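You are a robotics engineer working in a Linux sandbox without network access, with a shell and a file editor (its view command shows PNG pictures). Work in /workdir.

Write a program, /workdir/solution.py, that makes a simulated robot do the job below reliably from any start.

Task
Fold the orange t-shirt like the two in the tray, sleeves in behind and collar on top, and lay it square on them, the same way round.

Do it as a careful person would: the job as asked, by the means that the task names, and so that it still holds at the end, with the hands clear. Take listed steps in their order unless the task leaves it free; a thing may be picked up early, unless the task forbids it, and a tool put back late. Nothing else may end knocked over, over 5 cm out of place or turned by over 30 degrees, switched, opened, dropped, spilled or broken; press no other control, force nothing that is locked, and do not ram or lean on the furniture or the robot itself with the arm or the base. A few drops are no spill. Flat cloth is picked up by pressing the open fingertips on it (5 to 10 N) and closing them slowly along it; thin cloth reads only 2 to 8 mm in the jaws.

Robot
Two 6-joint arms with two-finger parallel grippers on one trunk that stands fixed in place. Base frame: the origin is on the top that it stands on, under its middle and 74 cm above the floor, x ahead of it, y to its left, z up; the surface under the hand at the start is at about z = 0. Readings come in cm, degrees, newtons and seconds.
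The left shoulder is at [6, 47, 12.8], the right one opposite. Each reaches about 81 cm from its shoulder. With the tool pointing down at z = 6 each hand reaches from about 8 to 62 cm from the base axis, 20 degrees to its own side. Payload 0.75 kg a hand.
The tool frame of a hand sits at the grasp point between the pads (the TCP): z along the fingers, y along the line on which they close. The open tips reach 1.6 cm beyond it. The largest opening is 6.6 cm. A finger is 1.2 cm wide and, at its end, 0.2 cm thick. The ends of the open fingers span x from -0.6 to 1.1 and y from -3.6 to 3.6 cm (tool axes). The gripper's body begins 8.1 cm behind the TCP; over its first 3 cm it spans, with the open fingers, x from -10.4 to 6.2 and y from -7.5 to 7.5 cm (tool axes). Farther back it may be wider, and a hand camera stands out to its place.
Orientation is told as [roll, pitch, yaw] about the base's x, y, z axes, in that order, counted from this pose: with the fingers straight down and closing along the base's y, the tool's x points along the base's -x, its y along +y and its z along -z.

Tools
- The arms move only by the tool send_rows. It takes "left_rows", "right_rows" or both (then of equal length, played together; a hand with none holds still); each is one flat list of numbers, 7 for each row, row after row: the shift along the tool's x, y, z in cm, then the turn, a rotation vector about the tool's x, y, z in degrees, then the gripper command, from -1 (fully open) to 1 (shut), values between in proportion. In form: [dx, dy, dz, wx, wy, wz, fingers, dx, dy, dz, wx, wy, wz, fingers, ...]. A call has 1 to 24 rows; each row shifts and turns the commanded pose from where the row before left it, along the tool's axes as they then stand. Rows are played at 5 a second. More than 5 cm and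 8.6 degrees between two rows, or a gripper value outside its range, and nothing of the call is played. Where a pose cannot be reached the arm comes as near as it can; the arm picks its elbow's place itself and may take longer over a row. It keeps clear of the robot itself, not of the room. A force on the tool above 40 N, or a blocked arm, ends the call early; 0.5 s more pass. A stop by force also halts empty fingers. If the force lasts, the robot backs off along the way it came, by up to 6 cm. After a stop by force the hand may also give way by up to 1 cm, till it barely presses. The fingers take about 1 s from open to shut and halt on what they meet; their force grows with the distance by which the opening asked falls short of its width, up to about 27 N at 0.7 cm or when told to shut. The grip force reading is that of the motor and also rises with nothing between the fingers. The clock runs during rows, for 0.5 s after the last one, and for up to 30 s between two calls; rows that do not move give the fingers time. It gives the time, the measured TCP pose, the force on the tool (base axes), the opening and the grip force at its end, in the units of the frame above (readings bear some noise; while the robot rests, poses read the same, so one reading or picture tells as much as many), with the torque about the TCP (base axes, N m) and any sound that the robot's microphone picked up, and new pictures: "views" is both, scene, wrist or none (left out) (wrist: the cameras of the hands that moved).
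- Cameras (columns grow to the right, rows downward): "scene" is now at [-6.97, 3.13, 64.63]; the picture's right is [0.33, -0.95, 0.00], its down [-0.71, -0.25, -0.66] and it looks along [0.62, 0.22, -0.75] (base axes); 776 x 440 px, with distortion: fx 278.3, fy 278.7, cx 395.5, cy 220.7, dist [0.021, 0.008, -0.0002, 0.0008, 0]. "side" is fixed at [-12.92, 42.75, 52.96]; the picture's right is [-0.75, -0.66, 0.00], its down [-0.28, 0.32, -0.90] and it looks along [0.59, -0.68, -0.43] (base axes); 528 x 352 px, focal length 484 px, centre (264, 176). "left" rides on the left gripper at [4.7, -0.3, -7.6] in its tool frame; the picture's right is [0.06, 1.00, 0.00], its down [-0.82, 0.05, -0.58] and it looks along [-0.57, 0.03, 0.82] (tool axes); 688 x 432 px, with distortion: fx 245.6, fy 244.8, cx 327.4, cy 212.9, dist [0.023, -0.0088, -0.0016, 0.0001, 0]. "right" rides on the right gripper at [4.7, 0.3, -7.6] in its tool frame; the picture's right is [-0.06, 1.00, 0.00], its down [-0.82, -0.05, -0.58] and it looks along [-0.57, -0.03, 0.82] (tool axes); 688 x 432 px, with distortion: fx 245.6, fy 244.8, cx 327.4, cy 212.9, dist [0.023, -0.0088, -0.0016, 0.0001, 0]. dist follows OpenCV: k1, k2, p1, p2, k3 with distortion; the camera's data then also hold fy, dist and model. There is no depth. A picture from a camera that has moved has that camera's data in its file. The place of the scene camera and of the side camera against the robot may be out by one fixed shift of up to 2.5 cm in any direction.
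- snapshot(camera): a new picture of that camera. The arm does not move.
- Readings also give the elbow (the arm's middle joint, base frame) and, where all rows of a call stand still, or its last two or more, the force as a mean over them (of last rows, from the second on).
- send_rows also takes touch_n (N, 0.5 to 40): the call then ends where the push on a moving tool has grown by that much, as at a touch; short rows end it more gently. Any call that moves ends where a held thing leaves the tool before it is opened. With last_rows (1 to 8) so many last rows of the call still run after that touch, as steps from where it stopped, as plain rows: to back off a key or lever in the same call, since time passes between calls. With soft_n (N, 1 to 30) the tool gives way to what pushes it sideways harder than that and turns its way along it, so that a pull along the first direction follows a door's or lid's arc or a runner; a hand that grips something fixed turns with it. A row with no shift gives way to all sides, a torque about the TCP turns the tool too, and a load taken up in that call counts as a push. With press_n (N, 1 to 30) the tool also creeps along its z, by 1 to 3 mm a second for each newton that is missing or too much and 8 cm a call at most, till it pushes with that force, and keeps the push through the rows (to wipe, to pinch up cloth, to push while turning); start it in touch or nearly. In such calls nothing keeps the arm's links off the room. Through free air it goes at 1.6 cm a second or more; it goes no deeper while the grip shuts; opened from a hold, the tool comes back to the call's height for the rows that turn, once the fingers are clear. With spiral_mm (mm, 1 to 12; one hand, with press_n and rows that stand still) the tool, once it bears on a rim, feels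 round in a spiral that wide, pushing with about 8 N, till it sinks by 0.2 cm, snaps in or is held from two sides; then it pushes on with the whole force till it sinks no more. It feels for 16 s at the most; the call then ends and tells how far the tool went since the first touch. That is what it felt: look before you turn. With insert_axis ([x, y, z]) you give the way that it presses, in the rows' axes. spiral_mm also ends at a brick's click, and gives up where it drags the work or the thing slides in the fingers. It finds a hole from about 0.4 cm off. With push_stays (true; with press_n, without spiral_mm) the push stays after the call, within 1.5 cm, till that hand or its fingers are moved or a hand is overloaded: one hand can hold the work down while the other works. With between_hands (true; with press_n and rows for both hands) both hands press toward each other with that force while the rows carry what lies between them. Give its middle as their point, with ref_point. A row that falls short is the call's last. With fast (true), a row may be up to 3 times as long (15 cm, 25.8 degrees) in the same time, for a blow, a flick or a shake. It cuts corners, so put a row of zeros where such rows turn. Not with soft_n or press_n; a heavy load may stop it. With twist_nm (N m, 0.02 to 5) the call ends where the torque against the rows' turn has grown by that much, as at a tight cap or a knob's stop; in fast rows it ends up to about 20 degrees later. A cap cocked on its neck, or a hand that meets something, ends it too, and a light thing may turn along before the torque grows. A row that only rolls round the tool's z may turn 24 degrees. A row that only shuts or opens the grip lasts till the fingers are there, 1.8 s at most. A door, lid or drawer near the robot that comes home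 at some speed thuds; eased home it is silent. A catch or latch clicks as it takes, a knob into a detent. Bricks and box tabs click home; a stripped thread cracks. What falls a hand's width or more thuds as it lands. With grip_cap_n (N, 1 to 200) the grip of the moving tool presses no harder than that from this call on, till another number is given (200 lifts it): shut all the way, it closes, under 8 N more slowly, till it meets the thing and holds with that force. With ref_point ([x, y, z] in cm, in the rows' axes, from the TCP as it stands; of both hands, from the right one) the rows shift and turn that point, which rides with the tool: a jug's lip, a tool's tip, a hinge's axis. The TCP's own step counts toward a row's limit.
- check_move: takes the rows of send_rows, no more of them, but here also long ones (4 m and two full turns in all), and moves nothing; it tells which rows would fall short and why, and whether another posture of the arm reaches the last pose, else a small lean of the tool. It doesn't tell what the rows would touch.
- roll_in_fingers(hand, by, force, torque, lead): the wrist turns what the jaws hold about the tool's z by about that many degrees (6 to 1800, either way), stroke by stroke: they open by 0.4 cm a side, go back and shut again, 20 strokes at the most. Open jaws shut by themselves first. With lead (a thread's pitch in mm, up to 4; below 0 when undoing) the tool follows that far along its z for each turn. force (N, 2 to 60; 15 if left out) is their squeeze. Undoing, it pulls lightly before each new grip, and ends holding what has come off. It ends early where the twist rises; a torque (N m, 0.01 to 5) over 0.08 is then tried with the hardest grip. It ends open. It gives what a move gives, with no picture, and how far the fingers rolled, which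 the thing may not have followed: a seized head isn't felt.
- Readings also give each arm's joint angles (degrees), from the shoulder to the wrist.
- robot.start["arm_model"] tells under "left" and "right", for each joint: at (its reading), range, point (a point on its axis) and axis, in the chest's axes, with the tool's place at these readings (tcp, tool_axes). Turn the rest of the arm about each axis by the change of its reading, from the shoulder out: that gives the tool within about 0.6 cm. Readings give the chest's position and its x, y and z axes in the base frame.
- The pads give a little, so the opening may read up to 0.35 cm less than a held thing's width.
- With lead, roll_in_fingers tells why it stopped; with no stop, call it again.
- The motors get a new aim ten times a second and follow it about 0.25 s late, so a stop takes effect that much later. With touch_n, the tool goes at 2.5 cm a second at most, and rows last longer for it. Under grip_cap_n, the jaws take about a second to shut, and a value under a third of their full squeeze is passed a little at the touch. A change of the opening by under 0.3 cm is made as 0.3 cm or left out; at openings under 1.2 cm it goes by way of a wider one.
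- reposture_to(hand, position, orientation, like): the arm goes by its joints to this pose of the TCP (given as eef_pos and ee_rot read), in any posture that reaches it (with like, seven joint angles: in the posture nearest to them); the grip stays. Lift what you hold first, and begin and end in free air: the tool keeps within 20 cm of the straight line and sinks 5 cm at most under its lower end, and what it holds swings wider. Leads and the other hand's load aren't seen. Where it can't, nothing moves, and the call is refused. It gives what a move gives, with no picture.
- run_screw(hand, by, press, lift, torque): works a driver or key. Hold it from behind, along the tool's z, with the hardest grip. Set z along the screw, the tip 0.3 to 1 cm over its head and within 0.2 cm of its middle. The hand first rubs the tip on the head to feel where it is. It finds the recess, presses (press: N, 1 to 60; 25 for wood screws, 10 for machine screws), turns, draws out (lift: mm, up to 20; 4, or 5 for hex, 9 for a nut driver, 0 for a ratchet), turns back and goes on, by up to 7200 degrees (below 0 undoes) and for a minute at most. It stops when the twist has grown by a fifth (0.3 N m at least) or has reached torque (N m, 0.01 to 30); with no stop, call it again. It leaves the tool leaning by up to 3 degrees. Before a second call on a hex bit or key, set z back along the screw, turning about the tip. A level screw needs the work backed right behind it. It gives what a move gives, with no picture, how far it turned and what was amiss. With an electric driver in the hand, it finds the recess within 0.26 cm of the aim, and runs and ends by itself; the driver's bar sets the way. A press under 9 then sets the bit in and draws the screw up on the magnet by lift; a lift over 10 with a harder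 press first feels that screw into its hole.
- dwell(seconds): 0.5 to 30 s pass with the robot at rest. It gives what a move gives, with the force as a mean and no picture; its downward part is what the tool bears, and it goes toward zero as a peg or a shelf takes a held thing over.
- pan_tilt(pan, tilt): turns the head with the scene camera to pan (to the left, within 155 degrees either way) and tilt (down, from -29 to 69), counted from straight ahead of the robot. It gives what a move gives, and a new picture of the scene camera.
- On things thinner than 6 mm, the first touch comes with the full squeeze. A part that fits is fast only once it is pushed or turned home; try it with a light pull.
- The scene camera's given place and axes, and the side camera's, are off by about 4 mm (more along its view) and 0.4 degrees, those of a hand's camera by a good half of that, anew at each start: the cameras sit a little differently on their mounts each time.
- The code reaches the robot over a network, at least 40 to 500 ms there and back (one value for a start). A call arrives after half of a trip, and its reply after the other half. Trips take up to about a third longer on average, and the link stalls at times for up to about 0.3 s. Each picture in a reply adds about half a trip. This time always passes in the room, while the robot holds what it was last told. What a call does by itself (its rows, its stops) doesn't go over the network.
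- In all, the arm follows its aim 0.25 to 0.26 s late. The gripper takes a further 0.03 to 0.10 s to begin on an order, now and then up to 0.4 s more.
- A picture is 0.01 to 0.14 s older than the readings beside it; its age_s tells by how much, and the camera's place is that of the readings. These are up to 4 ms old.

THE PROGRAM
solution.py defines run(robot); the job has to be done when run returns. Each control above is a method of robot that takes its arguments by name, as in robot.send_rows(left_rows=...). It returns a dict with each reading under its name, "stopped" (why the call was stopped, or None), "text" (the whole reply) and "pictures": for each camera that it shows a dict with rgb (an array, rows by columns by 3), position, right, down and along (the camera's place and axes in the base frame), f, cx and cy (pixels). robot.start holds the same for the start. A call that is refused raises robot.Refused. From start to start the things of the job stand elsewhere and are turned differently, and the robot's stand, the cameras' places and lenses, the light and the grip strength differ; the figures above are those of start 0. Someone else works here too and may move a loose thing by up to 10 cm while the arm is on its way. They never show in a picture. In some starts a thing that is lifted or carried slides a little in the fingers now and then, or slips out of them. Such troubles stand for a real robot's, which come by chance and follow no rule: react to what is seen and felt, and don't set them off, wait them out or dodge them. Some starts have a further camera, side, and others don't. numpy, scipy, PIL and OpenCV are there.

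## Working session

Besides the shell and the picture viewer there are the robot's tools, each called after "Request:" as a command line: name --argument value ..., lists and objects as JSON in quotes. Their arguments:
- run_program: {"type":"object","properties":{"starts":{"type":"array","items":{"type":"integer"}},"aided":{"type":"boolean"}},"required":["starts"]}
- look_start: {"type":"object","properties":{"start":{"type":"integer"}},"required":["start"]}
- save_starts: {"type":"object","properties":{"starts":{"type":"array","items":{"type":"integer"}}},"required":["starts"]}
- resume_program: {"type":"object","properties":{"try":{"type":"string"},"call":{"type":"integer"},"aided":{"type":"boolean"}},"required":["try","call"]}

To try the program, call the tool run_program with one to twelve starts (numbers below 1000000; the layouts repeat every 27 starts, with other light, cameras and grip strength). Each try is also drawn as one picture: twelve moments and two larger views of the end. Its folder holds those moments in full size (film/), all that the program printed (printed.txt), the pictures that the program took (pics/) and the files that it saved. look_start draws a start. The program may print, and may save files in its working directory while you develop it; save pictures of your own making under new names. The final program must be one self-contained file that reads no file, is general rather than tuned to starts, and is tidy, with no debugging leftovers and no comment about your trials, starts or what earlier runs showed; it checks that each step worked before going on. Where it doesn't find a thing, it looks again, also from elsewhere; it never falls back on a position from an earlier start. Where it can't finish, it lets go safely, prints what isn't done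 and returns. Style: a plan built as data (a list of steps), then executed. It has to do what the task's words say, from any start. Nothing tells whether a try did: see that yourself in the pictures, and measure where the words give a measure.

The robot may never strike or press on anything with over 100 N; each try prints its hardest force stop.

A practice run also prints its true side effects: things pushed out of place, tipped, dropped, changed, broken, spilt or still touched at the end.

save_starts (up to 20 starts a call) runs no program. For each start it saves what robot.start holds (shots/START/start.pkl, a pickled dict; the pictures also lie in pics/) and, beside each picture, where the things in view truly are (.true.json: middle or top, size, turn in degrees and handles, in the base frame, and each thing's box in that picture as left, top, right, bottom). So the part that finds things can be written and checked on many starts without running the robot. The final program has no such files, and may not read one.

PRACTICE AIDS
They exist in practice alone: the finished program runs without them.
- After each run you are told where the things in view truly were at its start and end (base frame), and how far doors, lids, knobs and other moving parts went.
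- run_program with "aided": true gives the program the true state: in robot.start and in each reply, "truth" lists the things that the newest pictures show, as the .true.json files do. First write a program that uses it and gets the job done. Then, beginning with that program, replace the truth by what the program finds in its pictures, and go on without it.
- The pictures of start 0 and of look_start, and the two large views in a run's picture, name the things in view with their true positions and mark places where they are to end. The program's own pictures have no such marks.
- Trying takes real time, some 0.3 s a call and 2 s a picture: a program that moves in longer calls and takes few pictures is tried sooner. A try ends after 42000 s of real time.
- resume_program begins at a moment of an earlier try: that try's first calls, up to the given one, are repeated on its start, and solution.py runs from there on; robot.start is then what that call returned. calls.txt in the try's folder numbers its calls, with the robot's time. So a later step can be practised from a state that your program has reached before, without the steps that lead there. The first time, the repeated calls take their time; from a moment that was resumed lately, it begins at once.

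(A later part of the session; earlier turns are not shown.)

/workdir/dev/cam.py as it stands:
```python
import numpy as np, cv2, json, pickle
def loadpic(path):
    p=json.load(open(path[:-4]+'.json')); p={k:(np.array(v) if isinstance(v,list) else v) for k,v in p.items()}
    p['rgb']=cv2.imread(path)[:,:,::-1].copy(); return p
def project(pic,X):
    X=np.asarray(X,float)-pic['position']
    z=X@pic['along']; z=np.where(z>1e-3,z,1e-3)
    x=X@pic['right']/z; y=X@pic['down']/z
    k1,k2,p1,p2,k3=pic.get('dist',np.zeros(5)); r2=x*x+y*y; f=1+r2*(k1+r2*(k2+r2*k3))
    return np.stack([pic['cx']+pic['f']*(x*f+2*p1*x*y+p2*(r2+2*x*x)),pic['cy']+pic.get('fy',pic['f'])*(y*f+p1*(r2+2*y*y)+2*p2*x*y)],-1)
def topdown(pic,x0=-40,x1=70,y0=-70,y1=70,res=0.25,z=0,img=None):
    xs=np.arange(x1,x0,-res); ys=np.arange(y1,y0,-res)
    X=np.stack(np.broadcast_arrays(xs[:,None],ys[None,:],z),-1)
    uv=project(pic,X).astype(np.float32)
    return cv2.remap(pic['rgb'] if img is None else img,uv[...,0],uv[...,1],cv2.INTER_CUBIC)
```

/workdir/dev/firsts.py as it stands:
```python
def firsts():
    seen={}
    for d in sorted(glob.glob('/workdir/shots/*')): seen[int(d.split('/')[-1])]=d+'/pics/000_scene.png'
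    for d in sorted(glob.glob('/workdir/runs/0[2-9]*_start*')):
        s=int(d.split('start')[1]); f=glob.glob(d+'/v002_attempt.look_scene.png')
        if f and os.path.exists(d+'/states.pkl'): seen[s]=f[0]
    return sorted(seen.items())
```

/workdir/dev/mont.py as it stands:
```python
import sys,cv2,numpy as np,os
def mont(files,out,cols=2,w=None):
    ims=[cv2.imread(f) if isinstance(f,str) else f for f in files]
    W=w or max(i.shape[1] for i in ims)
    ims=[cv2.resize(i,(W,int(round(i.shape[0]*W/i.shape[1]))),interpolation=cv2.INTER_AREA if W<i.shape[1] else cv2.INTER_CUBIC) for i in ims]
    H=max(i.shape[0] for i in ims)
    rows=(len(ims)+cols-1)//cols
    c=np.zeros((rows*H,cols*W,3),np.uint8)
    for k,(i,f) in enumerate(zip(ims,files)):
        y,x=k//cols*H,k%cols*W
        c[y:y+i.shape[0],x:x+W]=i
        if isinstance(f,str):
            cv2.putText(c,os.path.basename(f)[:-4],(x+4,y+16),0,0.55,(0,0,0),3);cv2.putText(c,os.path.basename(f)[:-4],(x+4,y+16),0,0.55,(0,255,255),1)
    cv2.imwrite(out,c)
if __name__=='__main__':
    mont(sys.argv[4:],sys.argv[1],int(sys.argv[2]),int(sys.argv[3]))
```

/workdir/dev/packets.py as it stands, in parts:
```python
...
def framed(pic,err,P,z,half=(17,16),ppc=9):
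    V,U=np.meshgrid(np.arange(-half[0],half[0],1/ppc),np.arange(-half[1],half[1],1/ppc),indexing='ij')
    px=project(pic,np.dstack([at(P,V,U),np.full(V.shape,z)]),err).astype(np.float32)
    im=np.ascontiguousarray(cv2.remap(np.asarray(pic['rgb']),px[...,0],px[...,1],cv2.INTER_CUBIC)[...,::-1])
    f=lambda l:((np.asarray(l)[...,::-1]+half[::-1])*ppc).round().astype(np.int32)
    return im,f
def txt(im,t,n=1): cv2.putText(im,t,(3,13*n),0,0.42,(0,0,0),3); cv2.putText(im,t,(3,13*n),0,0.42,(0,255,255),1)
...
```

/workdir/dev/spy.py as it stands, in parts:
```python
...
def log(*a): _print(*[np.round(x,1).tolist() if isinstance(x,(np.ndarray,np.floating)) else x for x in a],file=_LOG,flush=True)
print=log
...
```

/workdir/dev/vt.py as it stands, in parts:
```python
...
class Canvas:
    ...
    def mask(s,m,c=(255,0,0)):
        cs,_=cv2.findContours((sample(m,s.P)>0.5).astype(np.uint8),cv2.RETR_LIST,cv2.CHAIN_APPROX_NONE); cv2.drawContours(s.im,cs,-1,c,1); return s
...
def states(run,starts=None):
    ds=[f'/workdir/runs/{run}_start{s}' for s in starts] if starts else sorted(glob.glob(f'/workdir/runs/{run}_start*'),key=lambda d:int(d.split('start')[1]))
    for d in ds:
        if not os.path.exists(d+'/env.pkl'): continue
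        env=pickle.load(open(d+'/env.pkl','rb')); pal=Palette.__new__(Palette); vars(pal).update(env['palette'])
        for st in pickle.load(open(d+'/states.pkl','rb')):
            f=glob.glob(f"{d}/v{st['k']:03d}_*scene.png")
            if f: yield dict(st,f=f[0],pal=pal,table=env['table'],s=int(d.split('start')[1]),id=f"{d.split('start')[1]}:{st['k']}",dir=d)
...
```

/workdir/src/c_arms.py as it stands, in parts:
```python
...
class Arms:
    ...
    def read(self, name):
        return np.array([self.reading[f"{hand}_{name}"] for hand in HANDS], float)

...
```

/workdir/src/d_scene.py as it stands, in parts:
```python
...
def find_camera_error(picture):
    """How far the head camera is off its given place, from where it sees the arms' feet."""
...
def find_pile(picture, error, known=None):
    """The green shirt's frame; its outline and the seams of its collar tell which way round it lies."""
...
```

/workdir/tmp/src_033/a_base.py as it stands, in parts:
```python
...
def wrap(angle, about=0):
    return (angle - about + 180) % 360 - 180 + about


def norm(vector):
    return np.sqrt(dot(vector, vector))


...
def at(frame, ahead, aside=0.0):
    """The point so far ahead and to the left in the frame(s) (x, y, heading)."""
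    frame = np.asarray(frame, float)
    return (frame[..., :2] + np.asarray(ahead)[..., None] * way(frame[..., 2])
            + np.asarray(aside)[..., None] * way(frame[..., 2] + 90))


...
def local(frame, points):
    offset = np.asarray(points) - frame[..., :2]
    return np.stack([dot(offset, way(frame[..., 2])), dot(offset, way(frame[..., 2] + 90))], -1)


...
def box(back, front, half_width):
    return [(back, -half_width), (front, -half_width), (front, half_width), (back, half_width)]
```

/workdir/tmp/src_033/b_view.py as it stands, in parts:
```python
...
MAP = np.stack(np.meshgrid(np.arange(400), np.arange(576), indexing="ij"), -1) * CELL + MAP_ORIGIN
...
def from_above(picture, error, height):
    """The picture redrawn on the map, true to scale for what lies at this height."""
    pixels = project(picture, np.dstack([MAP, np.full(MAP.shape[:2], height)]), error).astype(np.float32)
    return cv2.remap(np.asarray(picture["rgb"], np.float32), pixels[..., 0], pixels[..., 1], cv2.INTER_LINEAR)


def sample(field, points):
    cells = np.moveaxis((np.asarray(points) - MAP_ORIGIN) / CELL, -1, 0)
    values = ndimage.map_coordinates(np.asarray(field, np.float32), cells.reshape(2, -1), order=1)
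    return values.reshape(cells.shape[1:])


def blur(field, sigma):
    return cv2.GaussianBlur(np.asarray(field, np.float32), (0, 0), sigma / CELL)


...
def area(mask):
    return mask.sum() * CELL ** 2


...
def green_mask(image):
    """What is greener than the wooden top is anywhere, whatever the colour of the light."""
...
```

View /workdir/tmp/m.png

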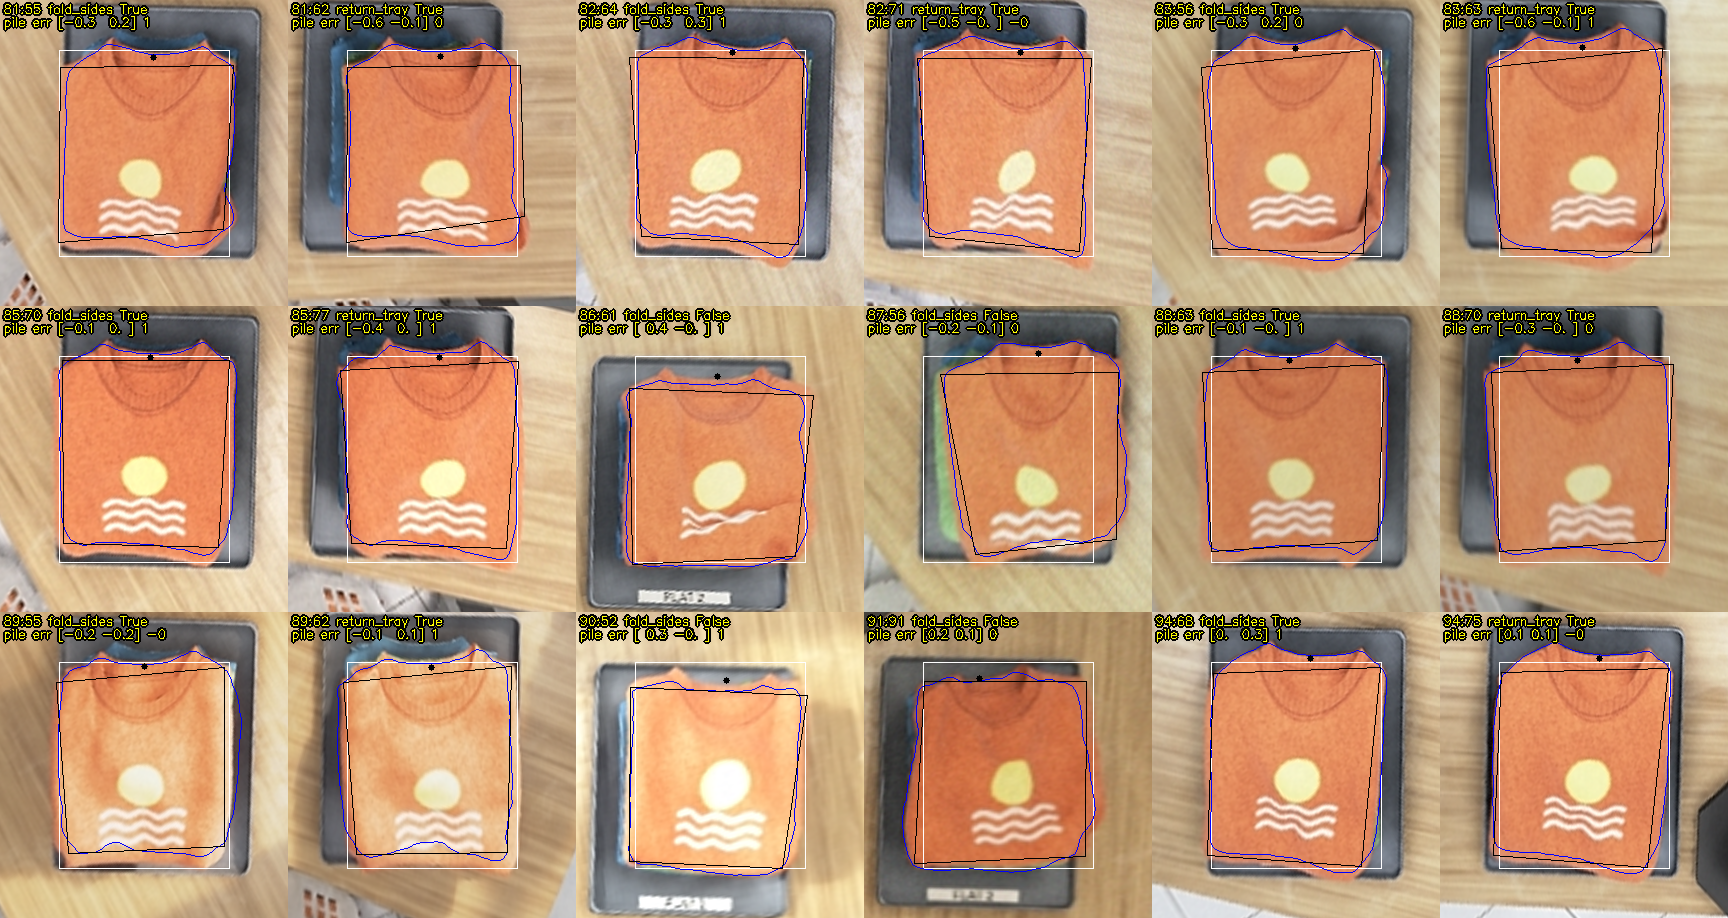

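```bash
cd /workdir && cat > dev/track.py <<'E'
# usage: track.py DIR k0 k1: the shirt's true place, call by call
exec(open('/workdir/dev/vt.py').read())
np.set_printoptions(precision=1,suppress=True,sign=' ',floatmode='fixed',linewidth=200)
d='/workdir/runs/'+sys.argv[1]; L={l.split()[0]:l.strip() for l in open(d+'/log.txt') if l[0].isdigit()}
for k,tag,r in pickle.load(open(d+'/rec.pkl','rb')):
    if int(sys.argv[2])<=k<=int(sys.argv[3]):
        t={x['name']:x for x in r.get('truth') or []}; o=t.get('orange t-shirt',{}); T=t.get('ironing tray',{})
        print(L[str(k)][:150],'|| shirt',o.get('centre'),o.get('top_z'),'tray',T.get('centre',[])[:2],T.get('yaw'))
E
python3 dev/track.py 034_start87 44 56; python3 dev/track.py 034_start85 33 43; python3 dev/track.py 034_start91 15 50 | grep -B3 -A3 '!!'
cat > tmp/t6.py <<'E'
exec(open('/workdir/dev/vt.py').read())
p=loadpic(glob.glob('runs/034_start93/v002*png')[0]); e=find_camera_error(p); print(e); P=find_pile(p,e); print(P)
im=from_above(p,e,4.1); g=green_mask(im); print(area(g))
mont([np.ascontiguousarray(p['rgb'][...,::-1]),Canvas(im,0,60,-10,60,7).mask(g).im],'/workdir/tmp/m.png',2)
E
python3 tmp/t6.py
```

```text
44 lay_square.lay_square t=117.8 |l 37.3,28.5,38.7 F4 w0.3 |r 30.1,15.6,36.1 F-7 w0.6 || shirt [34.2, 22.5, 26.3] 39.2 tray [31.2, 22.7] 148.0
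45 lay_square.lay_square t=120.5 |l 22.2,36.4,22.7 F4 w0.3 |r 15.4,23.4,22.7 F-5 w0.6 || shirt [21.0, 28.0, 13.2] 24.0 tray [31.2, 22.7] 148.0
46 lay_square.lay_square t=123.6 |l 41.8,25.1,7.5 F-1 w0.3 |r 33.1,13.0,7.9 F-2 w0.54 || shirt [30.4, 22.3, 6.3] 10.0 tray [31.2, 22.7] 148.0
47 lay_square.lay_square t=124.3 |l 41.8,25.1,7.5 F-1 w0.3 |r 33.1,13.1,7.8 F0 w0.54 || shirt [30.4, 22.3, 6.3] 9.9 tray [31.2, 22.7] 148.0
48 fold_sides.release t=130.1 |l 42.0,25.3,7.6 F-1 w2.4 |r 33.1,13.1,7.8 F0 w2.43 || shirt [30.3, 22.3, 6.2] 9.4 tray [31.2, 22.7] 148.0
49 fold_sides.release t=131.4 |l 45.6,23.3,14.5 F-5 w2.4 |r 36.8,11.0,13.8 F-6 w2.43 || shirt [30.4, 22.2, 6.0] 9.4 tray [31.2, 22.7] 148.0
50 fold_sides.fold_sides t=133.7 |l 41.1,26.3,5.7 F16 w3.57 |r 32.3,11.8,5.5 F5 w3.54 || shirt [30.5, 22.2, 5.9] 9.2 tray [31.2, 22.7] 148.0
51 fold_sides.fold_sides t=134.8 |l 40.5,26.5,11.3 F-5 w3.48 |r 32.4,11.7,10.0 F-3 w3.54 || shirt [30.5, 22.1, 5.9] 9.2 tray [31.2, 22.7] 148.0
52 fold_sides.fold_sides t=137.1 |l 29.5,33.1,5.5 F17 w3.42 |r 20.3,18.7,5.9 F8 w3.54 || shirt [30.5, 22.2, 5.8] 8.1 tray [31.2, 22.7] 148.0
53 fold_sides.fold_sides t=138.2 |l 28.6,33.5,11.9 F-4 w3.48 |r 20.7,18.4,10.1 F2 w3.54 || shirt [30.4, 22.2, 5.9] 8.4 tray [31.2, 22.7] 148.0
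54 fold_sides.fold_sides t=139.9 |l 27.0,29.5,6.3 F33 w3.33 |r 22.3,23.0,6.6 F10 w3.54 || shirt [30.3, 22.1, 5.6] 8.1 tray [32.1, 21.9] 147.0
55 fold_sides.fold_sides t=141.4 |l 26.4,29.8,12.1 F-5 w3.48 |r 22.5,22.5,9.7 F-2 w3.45 || shirt [30.1, 22.1, 5.5] 8.2 tray [33.9, 20.4] 145.0
56 look.park t=145.0 || shirt [30.1, 22.1, 5.5] 8.2 tray [33.9, 20.4] 145.0
33 fold_half.release t=93.9 |l 23.5,4.1,9.5 F-6 w2.23 |r 4.8,-15.9,9.6 F-5 w2.2 || shirt [22.4, -14.5, 0.8] 3.3 tray [33.7, 36.6] 99.0
34 look.park t=97.4 || shirt [22.4, -14.5, 0.8] 3.3 tray [33.7, 36.6] 99.0
35 draw_tray.slide_tray t=103.8 cpu=1.0 |l 48.6,38.9,5.5 F2 w2.81 || shirt [22.4, -14.5, 0.8] 3.3 tray [33.7, 36.6] 99.0
36 draw_tray.slide_tray t=105.1 |l 48.4,38.9,0.6 F3 w2.81 || shirt [22.4, -14.5, 0.8] 3.3 tray [33.7, 36.6] 99.0
37 slide_tray.shut t=106.3 |l 48.4,38.9,0.4 F3 w0.38 || shirt [22.4, -14.5, 0.8] 3.3 tray [33.8, 36.6] 99.0
38 draw_tray.slide_tray t=108.3 |l 48.1,41.5,0.8 F-3 w0.55 !! stopped in row 5 (left hand): the force on the tool passed its limit at 41 N (the readin || shirt [22.4, -14.5, 0.8] 3.3 tray [34.0, 37.2] 107.0
39 let_go.release t=110.2 |l 48.1,41.6,0.8 F-1 w2.58 || shirt [22.4, -14.5, 0.8] 3.3 tray [34.0, 37.4] 107.0
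40 let_go.release t=111.5 |l 48.0,41.3,8.0 F-5 w2.58 || shirt [22.4, -14.5, 0.8] 3.3 tray [34.0, 37.4] 107.0
41 look.park t=116.2 || shirt [22.4, -14.5, 0.8] 3.3 tray [34.0, 37.4] 107.0
42 draw_tray.slide_tray t=121.6 cpu=1.1 |l 38.1,26.2,5.3 F3 w2.87 || shirt [22.4, -14.5, 0.8] 3.3 tray [34.0, 37.4] 107.0
43 draw_tray.slide_tray t=122.8 |l 37.6,26.5,0.5 F3 w2.87 || shirt [22.4, -14.5, 0.8] 3.3 tray [34.0, 37.4] 107.0
43 look.park t=113.7 || shirt [24.6, -9.4, 0.7] 4.1 tray [31.5, 25.8] 74.0
44 hang_by_two.pinch t=117.7 cpu=0.8 |l 9.0,8.9,3.8 F3 w3.96 |r 2.2,-16.9,3.6 F3 w4.0 || shirt [24.6, -9.4, 0.7] 4.1 tray [31.5, 25.8] 74.0
45 hang_by_two.pinch t=118.7 |l 9.2,9.0,0.7 F34 w4.05 |r 2.1,-16.6,0.4 F18 w4.05 || shirt [24.6, -9.4, 0.6] 4.1 tray [31.5, 25.8] 74.0
46 pinch.shut t=119.5 |l 9.2,8.8,0.8 F3 w1.3 |r 2.3,-16.4,0.5 F6 w0.24 !! stopped in row 1 (left hand): the force on the tool passed its limit at 47 N || shirt [23.7, -9.2, 0.7] 4.0 tray [31.5, 25.8] 74.0
47 let_go.release t=125.1 |l 9.0,8.9,0.7 F-0 w2.63 |r 2.1,-16.5,0.5 F2 w2.62 || shirt [23.7, -9.2, 0.7] 4.0 tray [31.5, 25.8] 74.0
48 let_go.release t=126.5 |l 8.9,9.3,8.6 F-6 w2.65 |r 2.3,-16.8,8.6 F-6 w2.65 || shirt [23.7, -9.2, 0.6] 4.0 tray [31.5, 25.8] 74.0
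49 look.park t=129.0 || shirt [23.7, -9.2, 0.6] 4.0 tray [31.5, 25.8] 74.0
[-1.04977224  1.29303567 -0.54721107  0.05287202  0.05275687  0.11202327]
None
56.0
```

View /workdir/tmp/m.png

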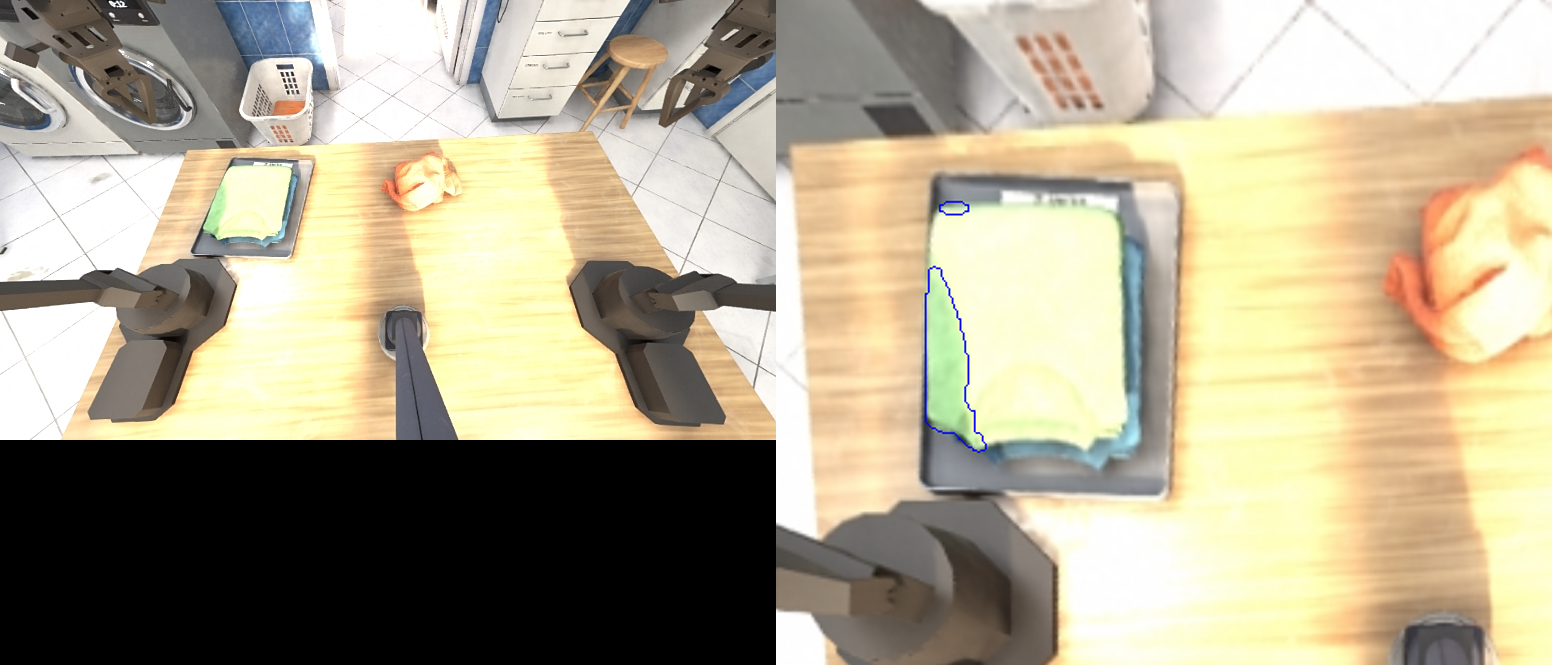

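Request:
save_starts --starts '[93,200,201,202,203,204,205,206,207,208,209,210,211,212,213,214,215,216,217,218]'

```text
shots/93: start.pkl, pics/000_scene.true.json, pics/000_right.true.json, pics/000_left.true.json, pics/000_side.true.json
shots/200: start.pkl, pics/000_scene.true.json, pics/000_right.true.json, pics/000_left.true.json, pics/000_side.true.json
shots/201: start.pkl, pics/000_scene.true.json, pics/000_right.true.json, pics/000_left.true.json, pics/000_side.true.json
shots/202: start.pkl, pics/000_scene.true.json, pics/000_right.true.json, pics/000_left.true.json, pics/000_side.true.json
shots/203: start.pkl, pics/000_scene.true.json, pics/000_right.true.json, pics/000_left.true.json, pics/000_side.true.json
shots/204: start.pkl, pics/000_scene.true.json, pics/000_right.true.json, pics/000_left.true.json, pics/000_side.true.json
shots/205: start.pkl, pics/000_scene.true.json, pics/000_right.true.json, pics/000_left.true.json, pics/000_side.true.json
shots/206: start.pkl, pics/000_scene.true.json, pics/000_right.true.json, pics/000_left.true.json, pics/000_side.true.json
shots/207: start.pkl, pics/000_scene.true.json, pics/000_right.true.json, pics/000_left.true.json, pics/000_side.true.json
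shots/208: start.pkl, pics/000_scene.true.json, pics/000_right.true.json, pics/000_left.true.json, pics/000_side.true.json
shots/209: start.pkl, pics/000_scene.true.json, pics/000_right.true.json, pics/000_left.true.json, pics/000_side.true.json
shots/210: start.pkl, pics/000_scene.true.json, pics/000_right.true.json, pics/000_left.true.json, pics/000_side.true.json
shots/211: start.pkl, pics/000_scene.true.json, pics/000_right.true.json, pics/000_left.true.json, pics/000_side.true.json
shots/212: start.pkl, pics/000_scene.true.json, pics/000_right.true.json, pics/000_left.true.json, pics/000_side.true.json
shots/213: start.pkl, pics/000_scene.true.json, pics/000_right.true.json, pics/000_left.true.json, pics/000_side.true.json
shots/214: start.pkl, pics/000_scene.true.json, pics/000_right.true.json, pics/000_left.true.json, pics/000_side.true.json
shots/215: start.pkl, pics/000_scene.true.json, pics/000_right.true.json, pics/000_left.true.json, pics/000_side.true.json
shots/216: start.pkl, pics/000_scene.true.json, pics/000_right.true.json, pics/000_left.true.json, pics/000_side.true.json
shots/217: start.pkl, pics/000_scene.true.json, pics/000_right.true.json, pics/000_left.true.json, pics/000_side.true.json
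shots/218: start.pkl, pics/000_scene.true.json, pics/000_right.true.json, pics/000_left.true.json, pics/000_side.true.json
```

Request:
save_starts --starts '[219,220,221,222,223,224,225,226,227,228,229,230,231,232,233,234,235,236,237,238]'

```text
shots/219: start.pkl, pics/000_scene.true.json, pics/000_right.true.json, pics/000_left.true.json, pics/000_side.true.json
shots/220: start.pkl, pics/000_scene.true.json, pics/000_right.true.json, pics/000_left.true.json, pics/000_side.true.json
shots/221: start.pkl, pics/000_scene.true.json, pics/000_right.true.json, pics/000_left.true.json, pics/000_side.true.json
shots/222: start.pkl, pics/000_scene.true.json, pics/000_right.true.json, pics/000_left.true.json, pics/000_side.true.json
shots/223: start.pkl, pics/000_scene.true.json, pics/000_right.true.json, pics/000_left.true.json, pics/000_side.true.json
shots/224: start.pkl, pics/000_scene.true.json, pics/000_right.true.json, pics/000_left.true.json, pics/000_side.true.json
shots/225: start.pkl, pics/000_scene.true.json, pics/000_right.true.json, pics/000_left.true.json, pics/000_side.true.json
shots/226: start.pkl, pics/000_scene.true.json, pics/000_right.true.json, pics/000_left.true.json, pics/000_side.true.json
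shots/227: start.pkl, pics/000_scene.true.json, pics/000_right.true.json, pics/000_left.true.json, pics/000_side.true.json
shots/228: start.pkl, pics/000_scene.true.json, pics/000_right.true.json, pics/000_left.true.json, pics/000_side.true.json
shots/229: start.pkl, pics/000_scene.true.json, pics/000_right.true.json, pics/000_left.true.json, pics/000_side.true.json
shots/230: start.pkl, pics/000_scene.true.json, pics/000_right.true.json, pics/000_left.true.json, pics/000_side.true.json
shots/231: start.pkl, pics/000_scene.true.json, pics/000_right.true.json, pics/000_left.true.json, pics/000_side.true.json
shots/232: start.pkl, pics/000_scene.true.json, pics/000_right.true.json, pics/000_left.true.json, pics/000_side.true.json
shots/233: start.pkl, pics/000_scene.true.json, pics/000_right.true.json, pics/000_left.true.json, pics/000_side.true.json
shots/234: start.pkl, pics/000_scene.true.json, pics/000_right.true.json, pics/000_left.true.json, pics/000_side.true.json
shots/235: start.pkl, pics/000_scene.true.json, pics/000_right.true.json, pics/000_left.true.json, pics/000_side.true.json
shots/236: start.pkl, pics/000_scene.true.json, pics/000_right.true.json, pics/000_left.true.json, pics/000_side.true.json
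shots/237: start.pkl, pics/000_scene.true.json, pics/000_right.true.json, pics/000_left.true.json, pics/000_side.true.json
shots/238: start.pkl, pics/000_scene.true.json, pics/000_right.true.json, pics/000_left.true.json, pics/000_side.true.json
```

Request:
save_starts --starts '[239,240,241,242,243,244,245,246,247,248,249,250,251,252,253,254,255,256,257,258]'

```text
shots/239: start.pkl, pics/000_scene.true.json, pics/000_right.true.json, pics/000_left.true.json, pics/000_side.true.json
shots/240: start.pkl, pics/000_scene.true.json, pics/000_right.true.json, pics/000_left.true.json, pics/000_side.true.json
shots/241: start.pkl, pics/000_scene.true.json, pics/000_right.true.json, pics/000_left.true.json, pics/000_side.true.json
shots/242: start.pkl, pics/000_scene.true.json, pics/000_right.true.json, pics/000_left.true.json, pics/000_side.true.json
shots/243: start.pkl, pics/000_scene.true.json, pics/000_right.true.json, pics/000_left.true.json, pics/000_side.true.json
shots/244: start.pkl, pics/000_scene.true.json, pics/000_right.true.json, pics/000_left.true.json, pics/000_side.true.json
shots/245: start.pkl, pics/000_scene.true.json, pics/000_right.true.json, pics/000_left.true.json, pics/000_side.true.json
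shots/246: start.pkl, pics/000_scene.true.json, pics/000_right.true.json, pics/000_left.true.json, pics/000_side.true.json
shots/247: start.pkl, pics/000_scene.true.json, pics/000_right.true.json, pics/000_left.true.json, pics/000_side.true.json
shots/248: start.pkl, pics/000_scene.true.json, pics/000_right.true.json, pics/000_left.true.json, pics/000_side.true.json
shots/249: start.pkl, pics/000_scene.true.json, pics/000_right.true.json, pics/000_left.true.json, pics/000_side.true.json
shots/250: start.pkl, pics/000_scene.true.json, pics/000_right.true.json, pics/000_left.true.json, pics/000_side.true.json
shots/251: start.pkl, pics/000_scene.true.json, pics/000_right.true.json, pics/000_left.true.json, pics/000_side.true.json
shots/252: start.pkl, pics/000_scene.true.json, pics/000_right.true.json, pics/000_left.true.json, pics/000_side.true.json
shots/253: start.pkl, pics/000_scene.true.json, pics/000_right.true.json, pics/000_left.true.json, pics/000_side.true.json
shots/254: start.pkl, pics/000_scene.true.json, pics/000_right.true.json, pics/000_left.true.json, pics/000_side.true.json
shots/255: start.pkl, pics/000_scene.true.json, pics/000_right.true.json, pics/000_left.true.json, pics/000_side.true.json
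shots/256: start.pkl, pics/000_scene.true.json, pics/000_right.true.json, pics/000_left.true.json, pics/000_side.true.json
shots/257: start.pkl, pics/000_scene.true.json, pics/000_right.true.json, pics/000_left.true.json, pics/000_side.true.json
shots/258: start.pkl, pics/000_scene.true.json, pics/000_right.true.json, pics/000_left.true.json, pics/000_side.true.json
```

```bash
cd /workdir && cat > dev/bright.py <<'E'
exec(open('/workdir/dev/vt.py').read())
out=[]
for d in glob.glob('shots/*'):
    p=loadpic(d+'/pics/000_scene.png'); im=from_above(p,np.zeros(6),0); m=(norm(MAP-(14,0))<22)&(im.max(-1)>110)
    out.append((np.percentile(im[m],75,axis=0),d))
out.sort(key=lambda x:-x[0].sum())
print([(d[6:],c.astype(int).tolist()) for c,d in out[:24]],[(d[6:],c.astype(int).tolist()) for c,d in out[-6:]],len(out))
ims=[]
for c,d in out[:8]:
    ims.append(np.hstack([cv2.resize(cv2.imread(f'{d}/pics/000_{n}.png'),(w,220)) for n,w in(('scene',388),('left',280),('right',280))])); cv2.putText(ims[-1],d[6:],(3,15),0,0.6,(0,0,255),2)
mont(ims,'/workdir/tmp/m.png',2)
E
python3 dev/bright.py
```

```text
[('22', [248, 252, 214]), ('93', [255, 254, 198]), ('32', [254, 240, 188]), ('218', [254, 236, 190]), ('19', [255, 239, 186]), ('205', [254, 236, 177]), ('254', [254, 231, 180]), ('11', [254, 227, 182]), ('24', [250, 227, 180]), ('225', [246, 224, 186]), ('17', [247, 222, 176]), ('0', [250, 222, 165]), ('5', [239, 219, 175]), ('1', [241, 218, 173]), ('230', [238, 221, 162]), ('18', [232, 217, 168]), ('229', [229, 212, 177]), ('222', [252, 203, 159]), ('21', [234, 213, 167]), ('239', [245, 210, 153]), ('224', [238, 211, 153]), ('245', [230, 207, 164]), ('248', [231, 206, 163]), ('28', [214, 206, 175])] [('213', [189, 171, 139]), ('207', [193, 164, 134]), ('255', [203, 164, 120]), ('15',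 [187, 163, 135]), ('10', [196, 162, 123]), ('3', [167, 149, 117])] 100
```

View /workdir/tmp/m.png

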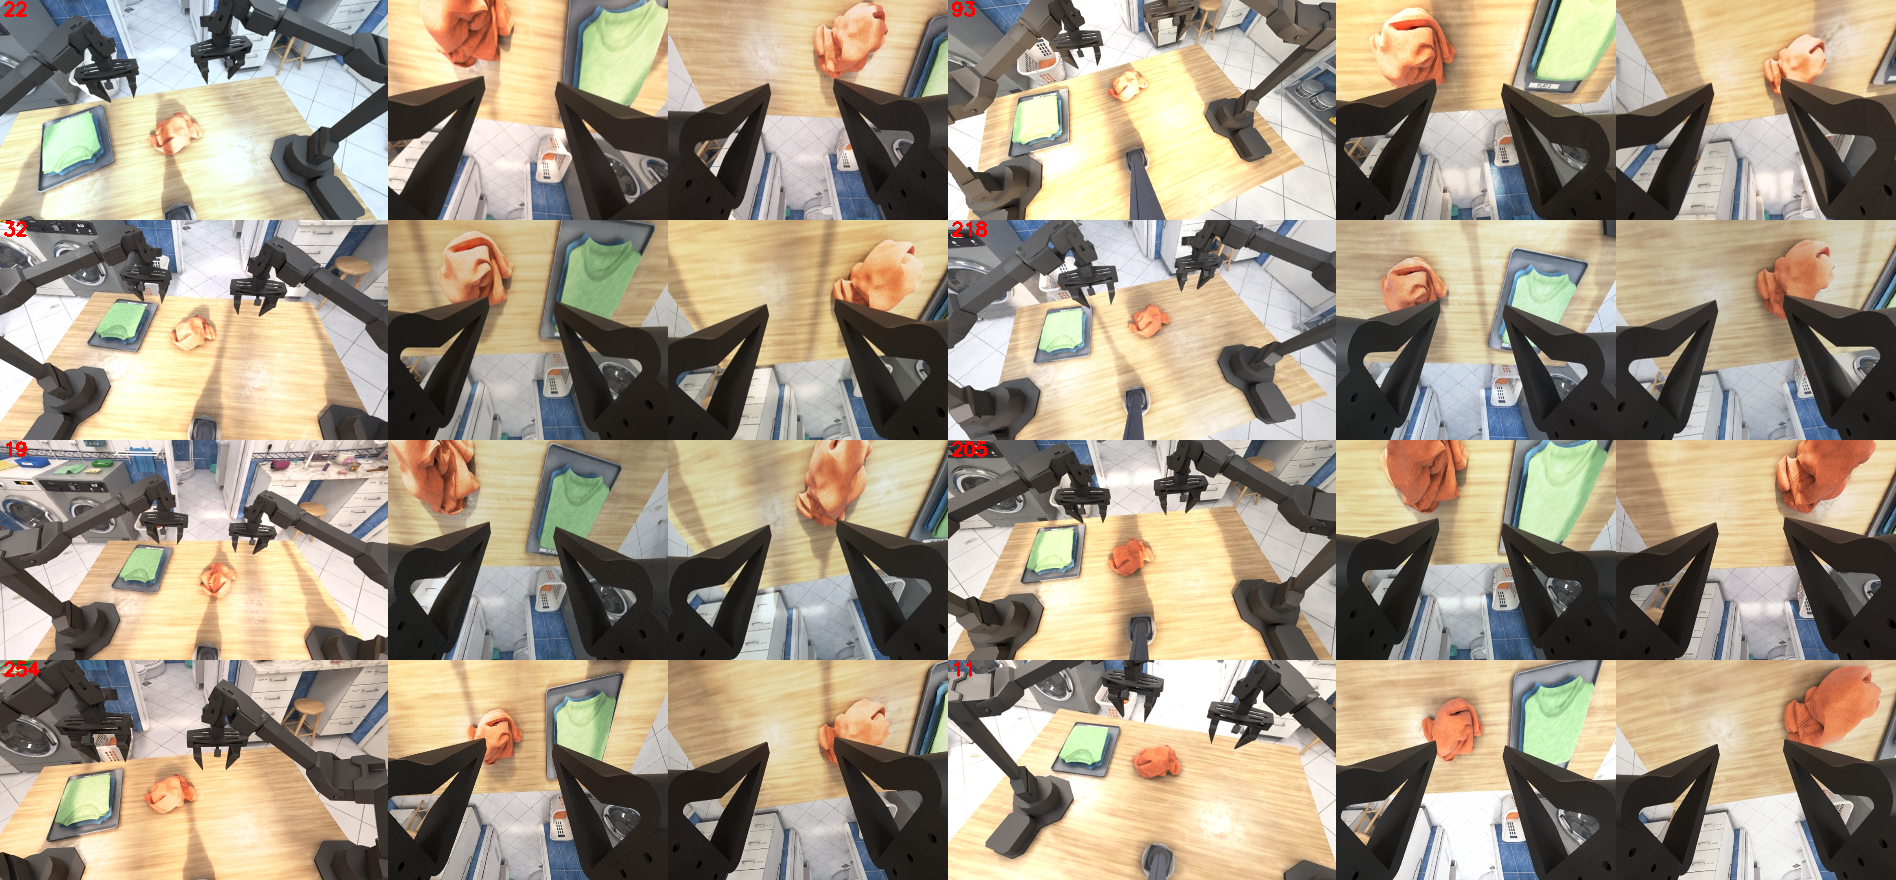

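```bash
cd /workdir && cat > tmp/t7.py <<'E'
exec(open('/workdir/dev/vt.py').read())
np.set_printoptions(precision=0,suppress=True,linewidth=200)
for f in ['shots/93/pics/000_scene.png']+sorted(glob.glob('runs/034_start93/v00[2-5]*png')):
    p=loadpic(f); im=from_above(p,np.array([-1,1.3,-.5,0,0,0]),0); b=blur(im,1.0)
    print(f[-30:],[np.array([sample(b[...,k],np.array(q)) for k in range(3)]) for q in ((35,15),(30,-3),(25,-25),(33,40),(41,-10),(41,-4))],p['rgb'].mean())
E
python3 tmp/t7.py; cat dev/piles.py
```

```text
shots/93/pics/000_scene.png [array([254., 250., 175.], dtype=float32), array([249., 215., 150.], dtype=float32), array([255., 255., 211.], dtype=float32), array([255., 255., 219.], dtype=float32), array([254., 248., 197.], dtype=float32), array([254., 248., 198.], dtype=float32)] 177.50714132302406
93/v002_attempt.look_scene.png [array([254., 250., 174.], dtype=float32), array([250., 216., 149.], dtype=float32), array([255., 255., 217.], dtype=float32), array([255., 255., 215.], dtype=float32), array([254., 247., 197.], dtype=float32), array([254., 250., 201.], dtype=float32)] 187.79166959543892
93/v003_attempt.look_scene.png [array([254., 250., 174.], dtype=float32), array([250., 216., 149.], dtype=float32), array([255., 255., 217.], dtype=float32), array([255., 255., 213.], dtype=float32), array([253., 241., 188.], dtype=float32), array([254., 249., 194.], dtype=float32)] 191.84998340362387
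93/v004_attempt.look_scene.png [array([254., 251., 176.], dtype=float32), array([249., 215., 148.], dtype=float32), array([255., 255., 220.], dtype=float32), array([255., 255., 216.], dtype=float32), array([254., 247., 196.], dtype=float32), array([254., 250., 206.], dtype=float32)] 183.4361869337707
93/v005_attempt.look_scene.png [array([254., 248., 173.], dtype=float32), array([248., 212., 146.], dtype=float32), array([255., 255., 209.], dtype=float32), array([255., 255., 214.], dtype=float32), array([254., 247., 195.], dtype=float32), array([254., 246., 195.], dtype=float32)] 195.90678694158075
# usage: piles.py RUN.. : pile fit against the truth
exec(open('/workdir/dev/vt.py').read())
sys.argv=sys.argv; from packets import framed,txt
np.set_printoptions(precision=1,suppress=True,sign=' ',floatmode='fixed')
ims=[];E=[]
for run in sys.argv[1:]:
  for st in states(run):
    if st['act'] not in('search','draw_tray') or not st['truth']: continue
    g=st['truth']['folded green t-shirt']; T=st['truth']['ironing tray']; P=np.r_[g['centre'][:2],g['yaw']-90]; T=np.r_[T['centre'][:2],T['yaw']-90]
    p=loadpic(st['f']); B=find_pile(p,st['error'])
    if B is None: print(st['id'],'none'); continue
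    Tb=find_tray(p,st['error'],B,3.2)
    e=np.r_[local(P,B[:2]),wrap(B[2]-P[2]),local(T,Tb[:2]),wrap(Tb[2]-T[2])]; E.append(e)
    print(st['id'],st['act'][:4],e,'in tray',np.r_[local(T,P[:2]),P[2]-T[2]])
    if abs(e[2])>2.5 or norm(e[:2])>0.9:
        im,f=framed(p,st['error'],P,3.6); cv2.polylines(im,[f(local(P,placed(B,PILE_OUTLINE)))],True,(0,0,255),1); txt(im,st['id']+str(e[:3])); ims.append(im)
print(np.mean(E,0),np.std(E,0)); 
if ims: mont(ims,'/workdir/tmp/m.png',6)
```

```bash
cd /workdir && cat > dev/halves.py <<'E'
# usage: halves.py RUN [starts]: flat, halved and packet states
exec(open('/workdir/dev/vt.py').read())
from packets import framed,txt
ims=[]; prev=None
for st in states(sys.argv[1],sys.argv[2:]):
    if st['act']=='fold_half' and prev.get('flat') is not None:
        F=prev['flat']; im,f=framed(loadpic(prev['f']),st['error'],np.r_[at(F,21),F[2]],0.7,(27,25),5); txt(im,prev['id']); cv2.polylines(im,[f(box(-21,22,16))],True,(255,255,255),1); flat=cv2.resize(im,(230,248))
    if st['act']=='fold_sides' and prev.get('halved'):
        F=prev['halved'][0]; G=np.r_[at(F,11),F[2]]; im,f=framed(loadpic(prev['f']),st['error'],G,0.7,(15.5,25),8); txt(im,f"{st['id']} L {prev['halved'][1]:.1f} print {wrap(prev['frame'][2]-F[2]):.0f}")
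        cv2.polylines(im,[f(box(-11,prev['halved'][1]-11,9.7))],True,(255,255,255),1); cv2.polylines(im,[f(local(G,prev['edge']))],True,(255,0,0),1)
        o=prev['truth'].get('orange t-shirt')
        if o:
            txt(im,f"neck {local(F,o['neck'][:2]).round(1)}",2)
            for q in [o['neck']]+o['own_corners'][:2]: cv2.circle(im,tuple(map(int,f(local(G,q[:2])))),3,(0,0,0),-1)
        ims.append(np.hstack([flat,im[:248]]))
    prev=st
mont(ims,'/workdir/tmp/m.png',3)
E
python3 dev/halves.py 034
```

```text
(no output)
```

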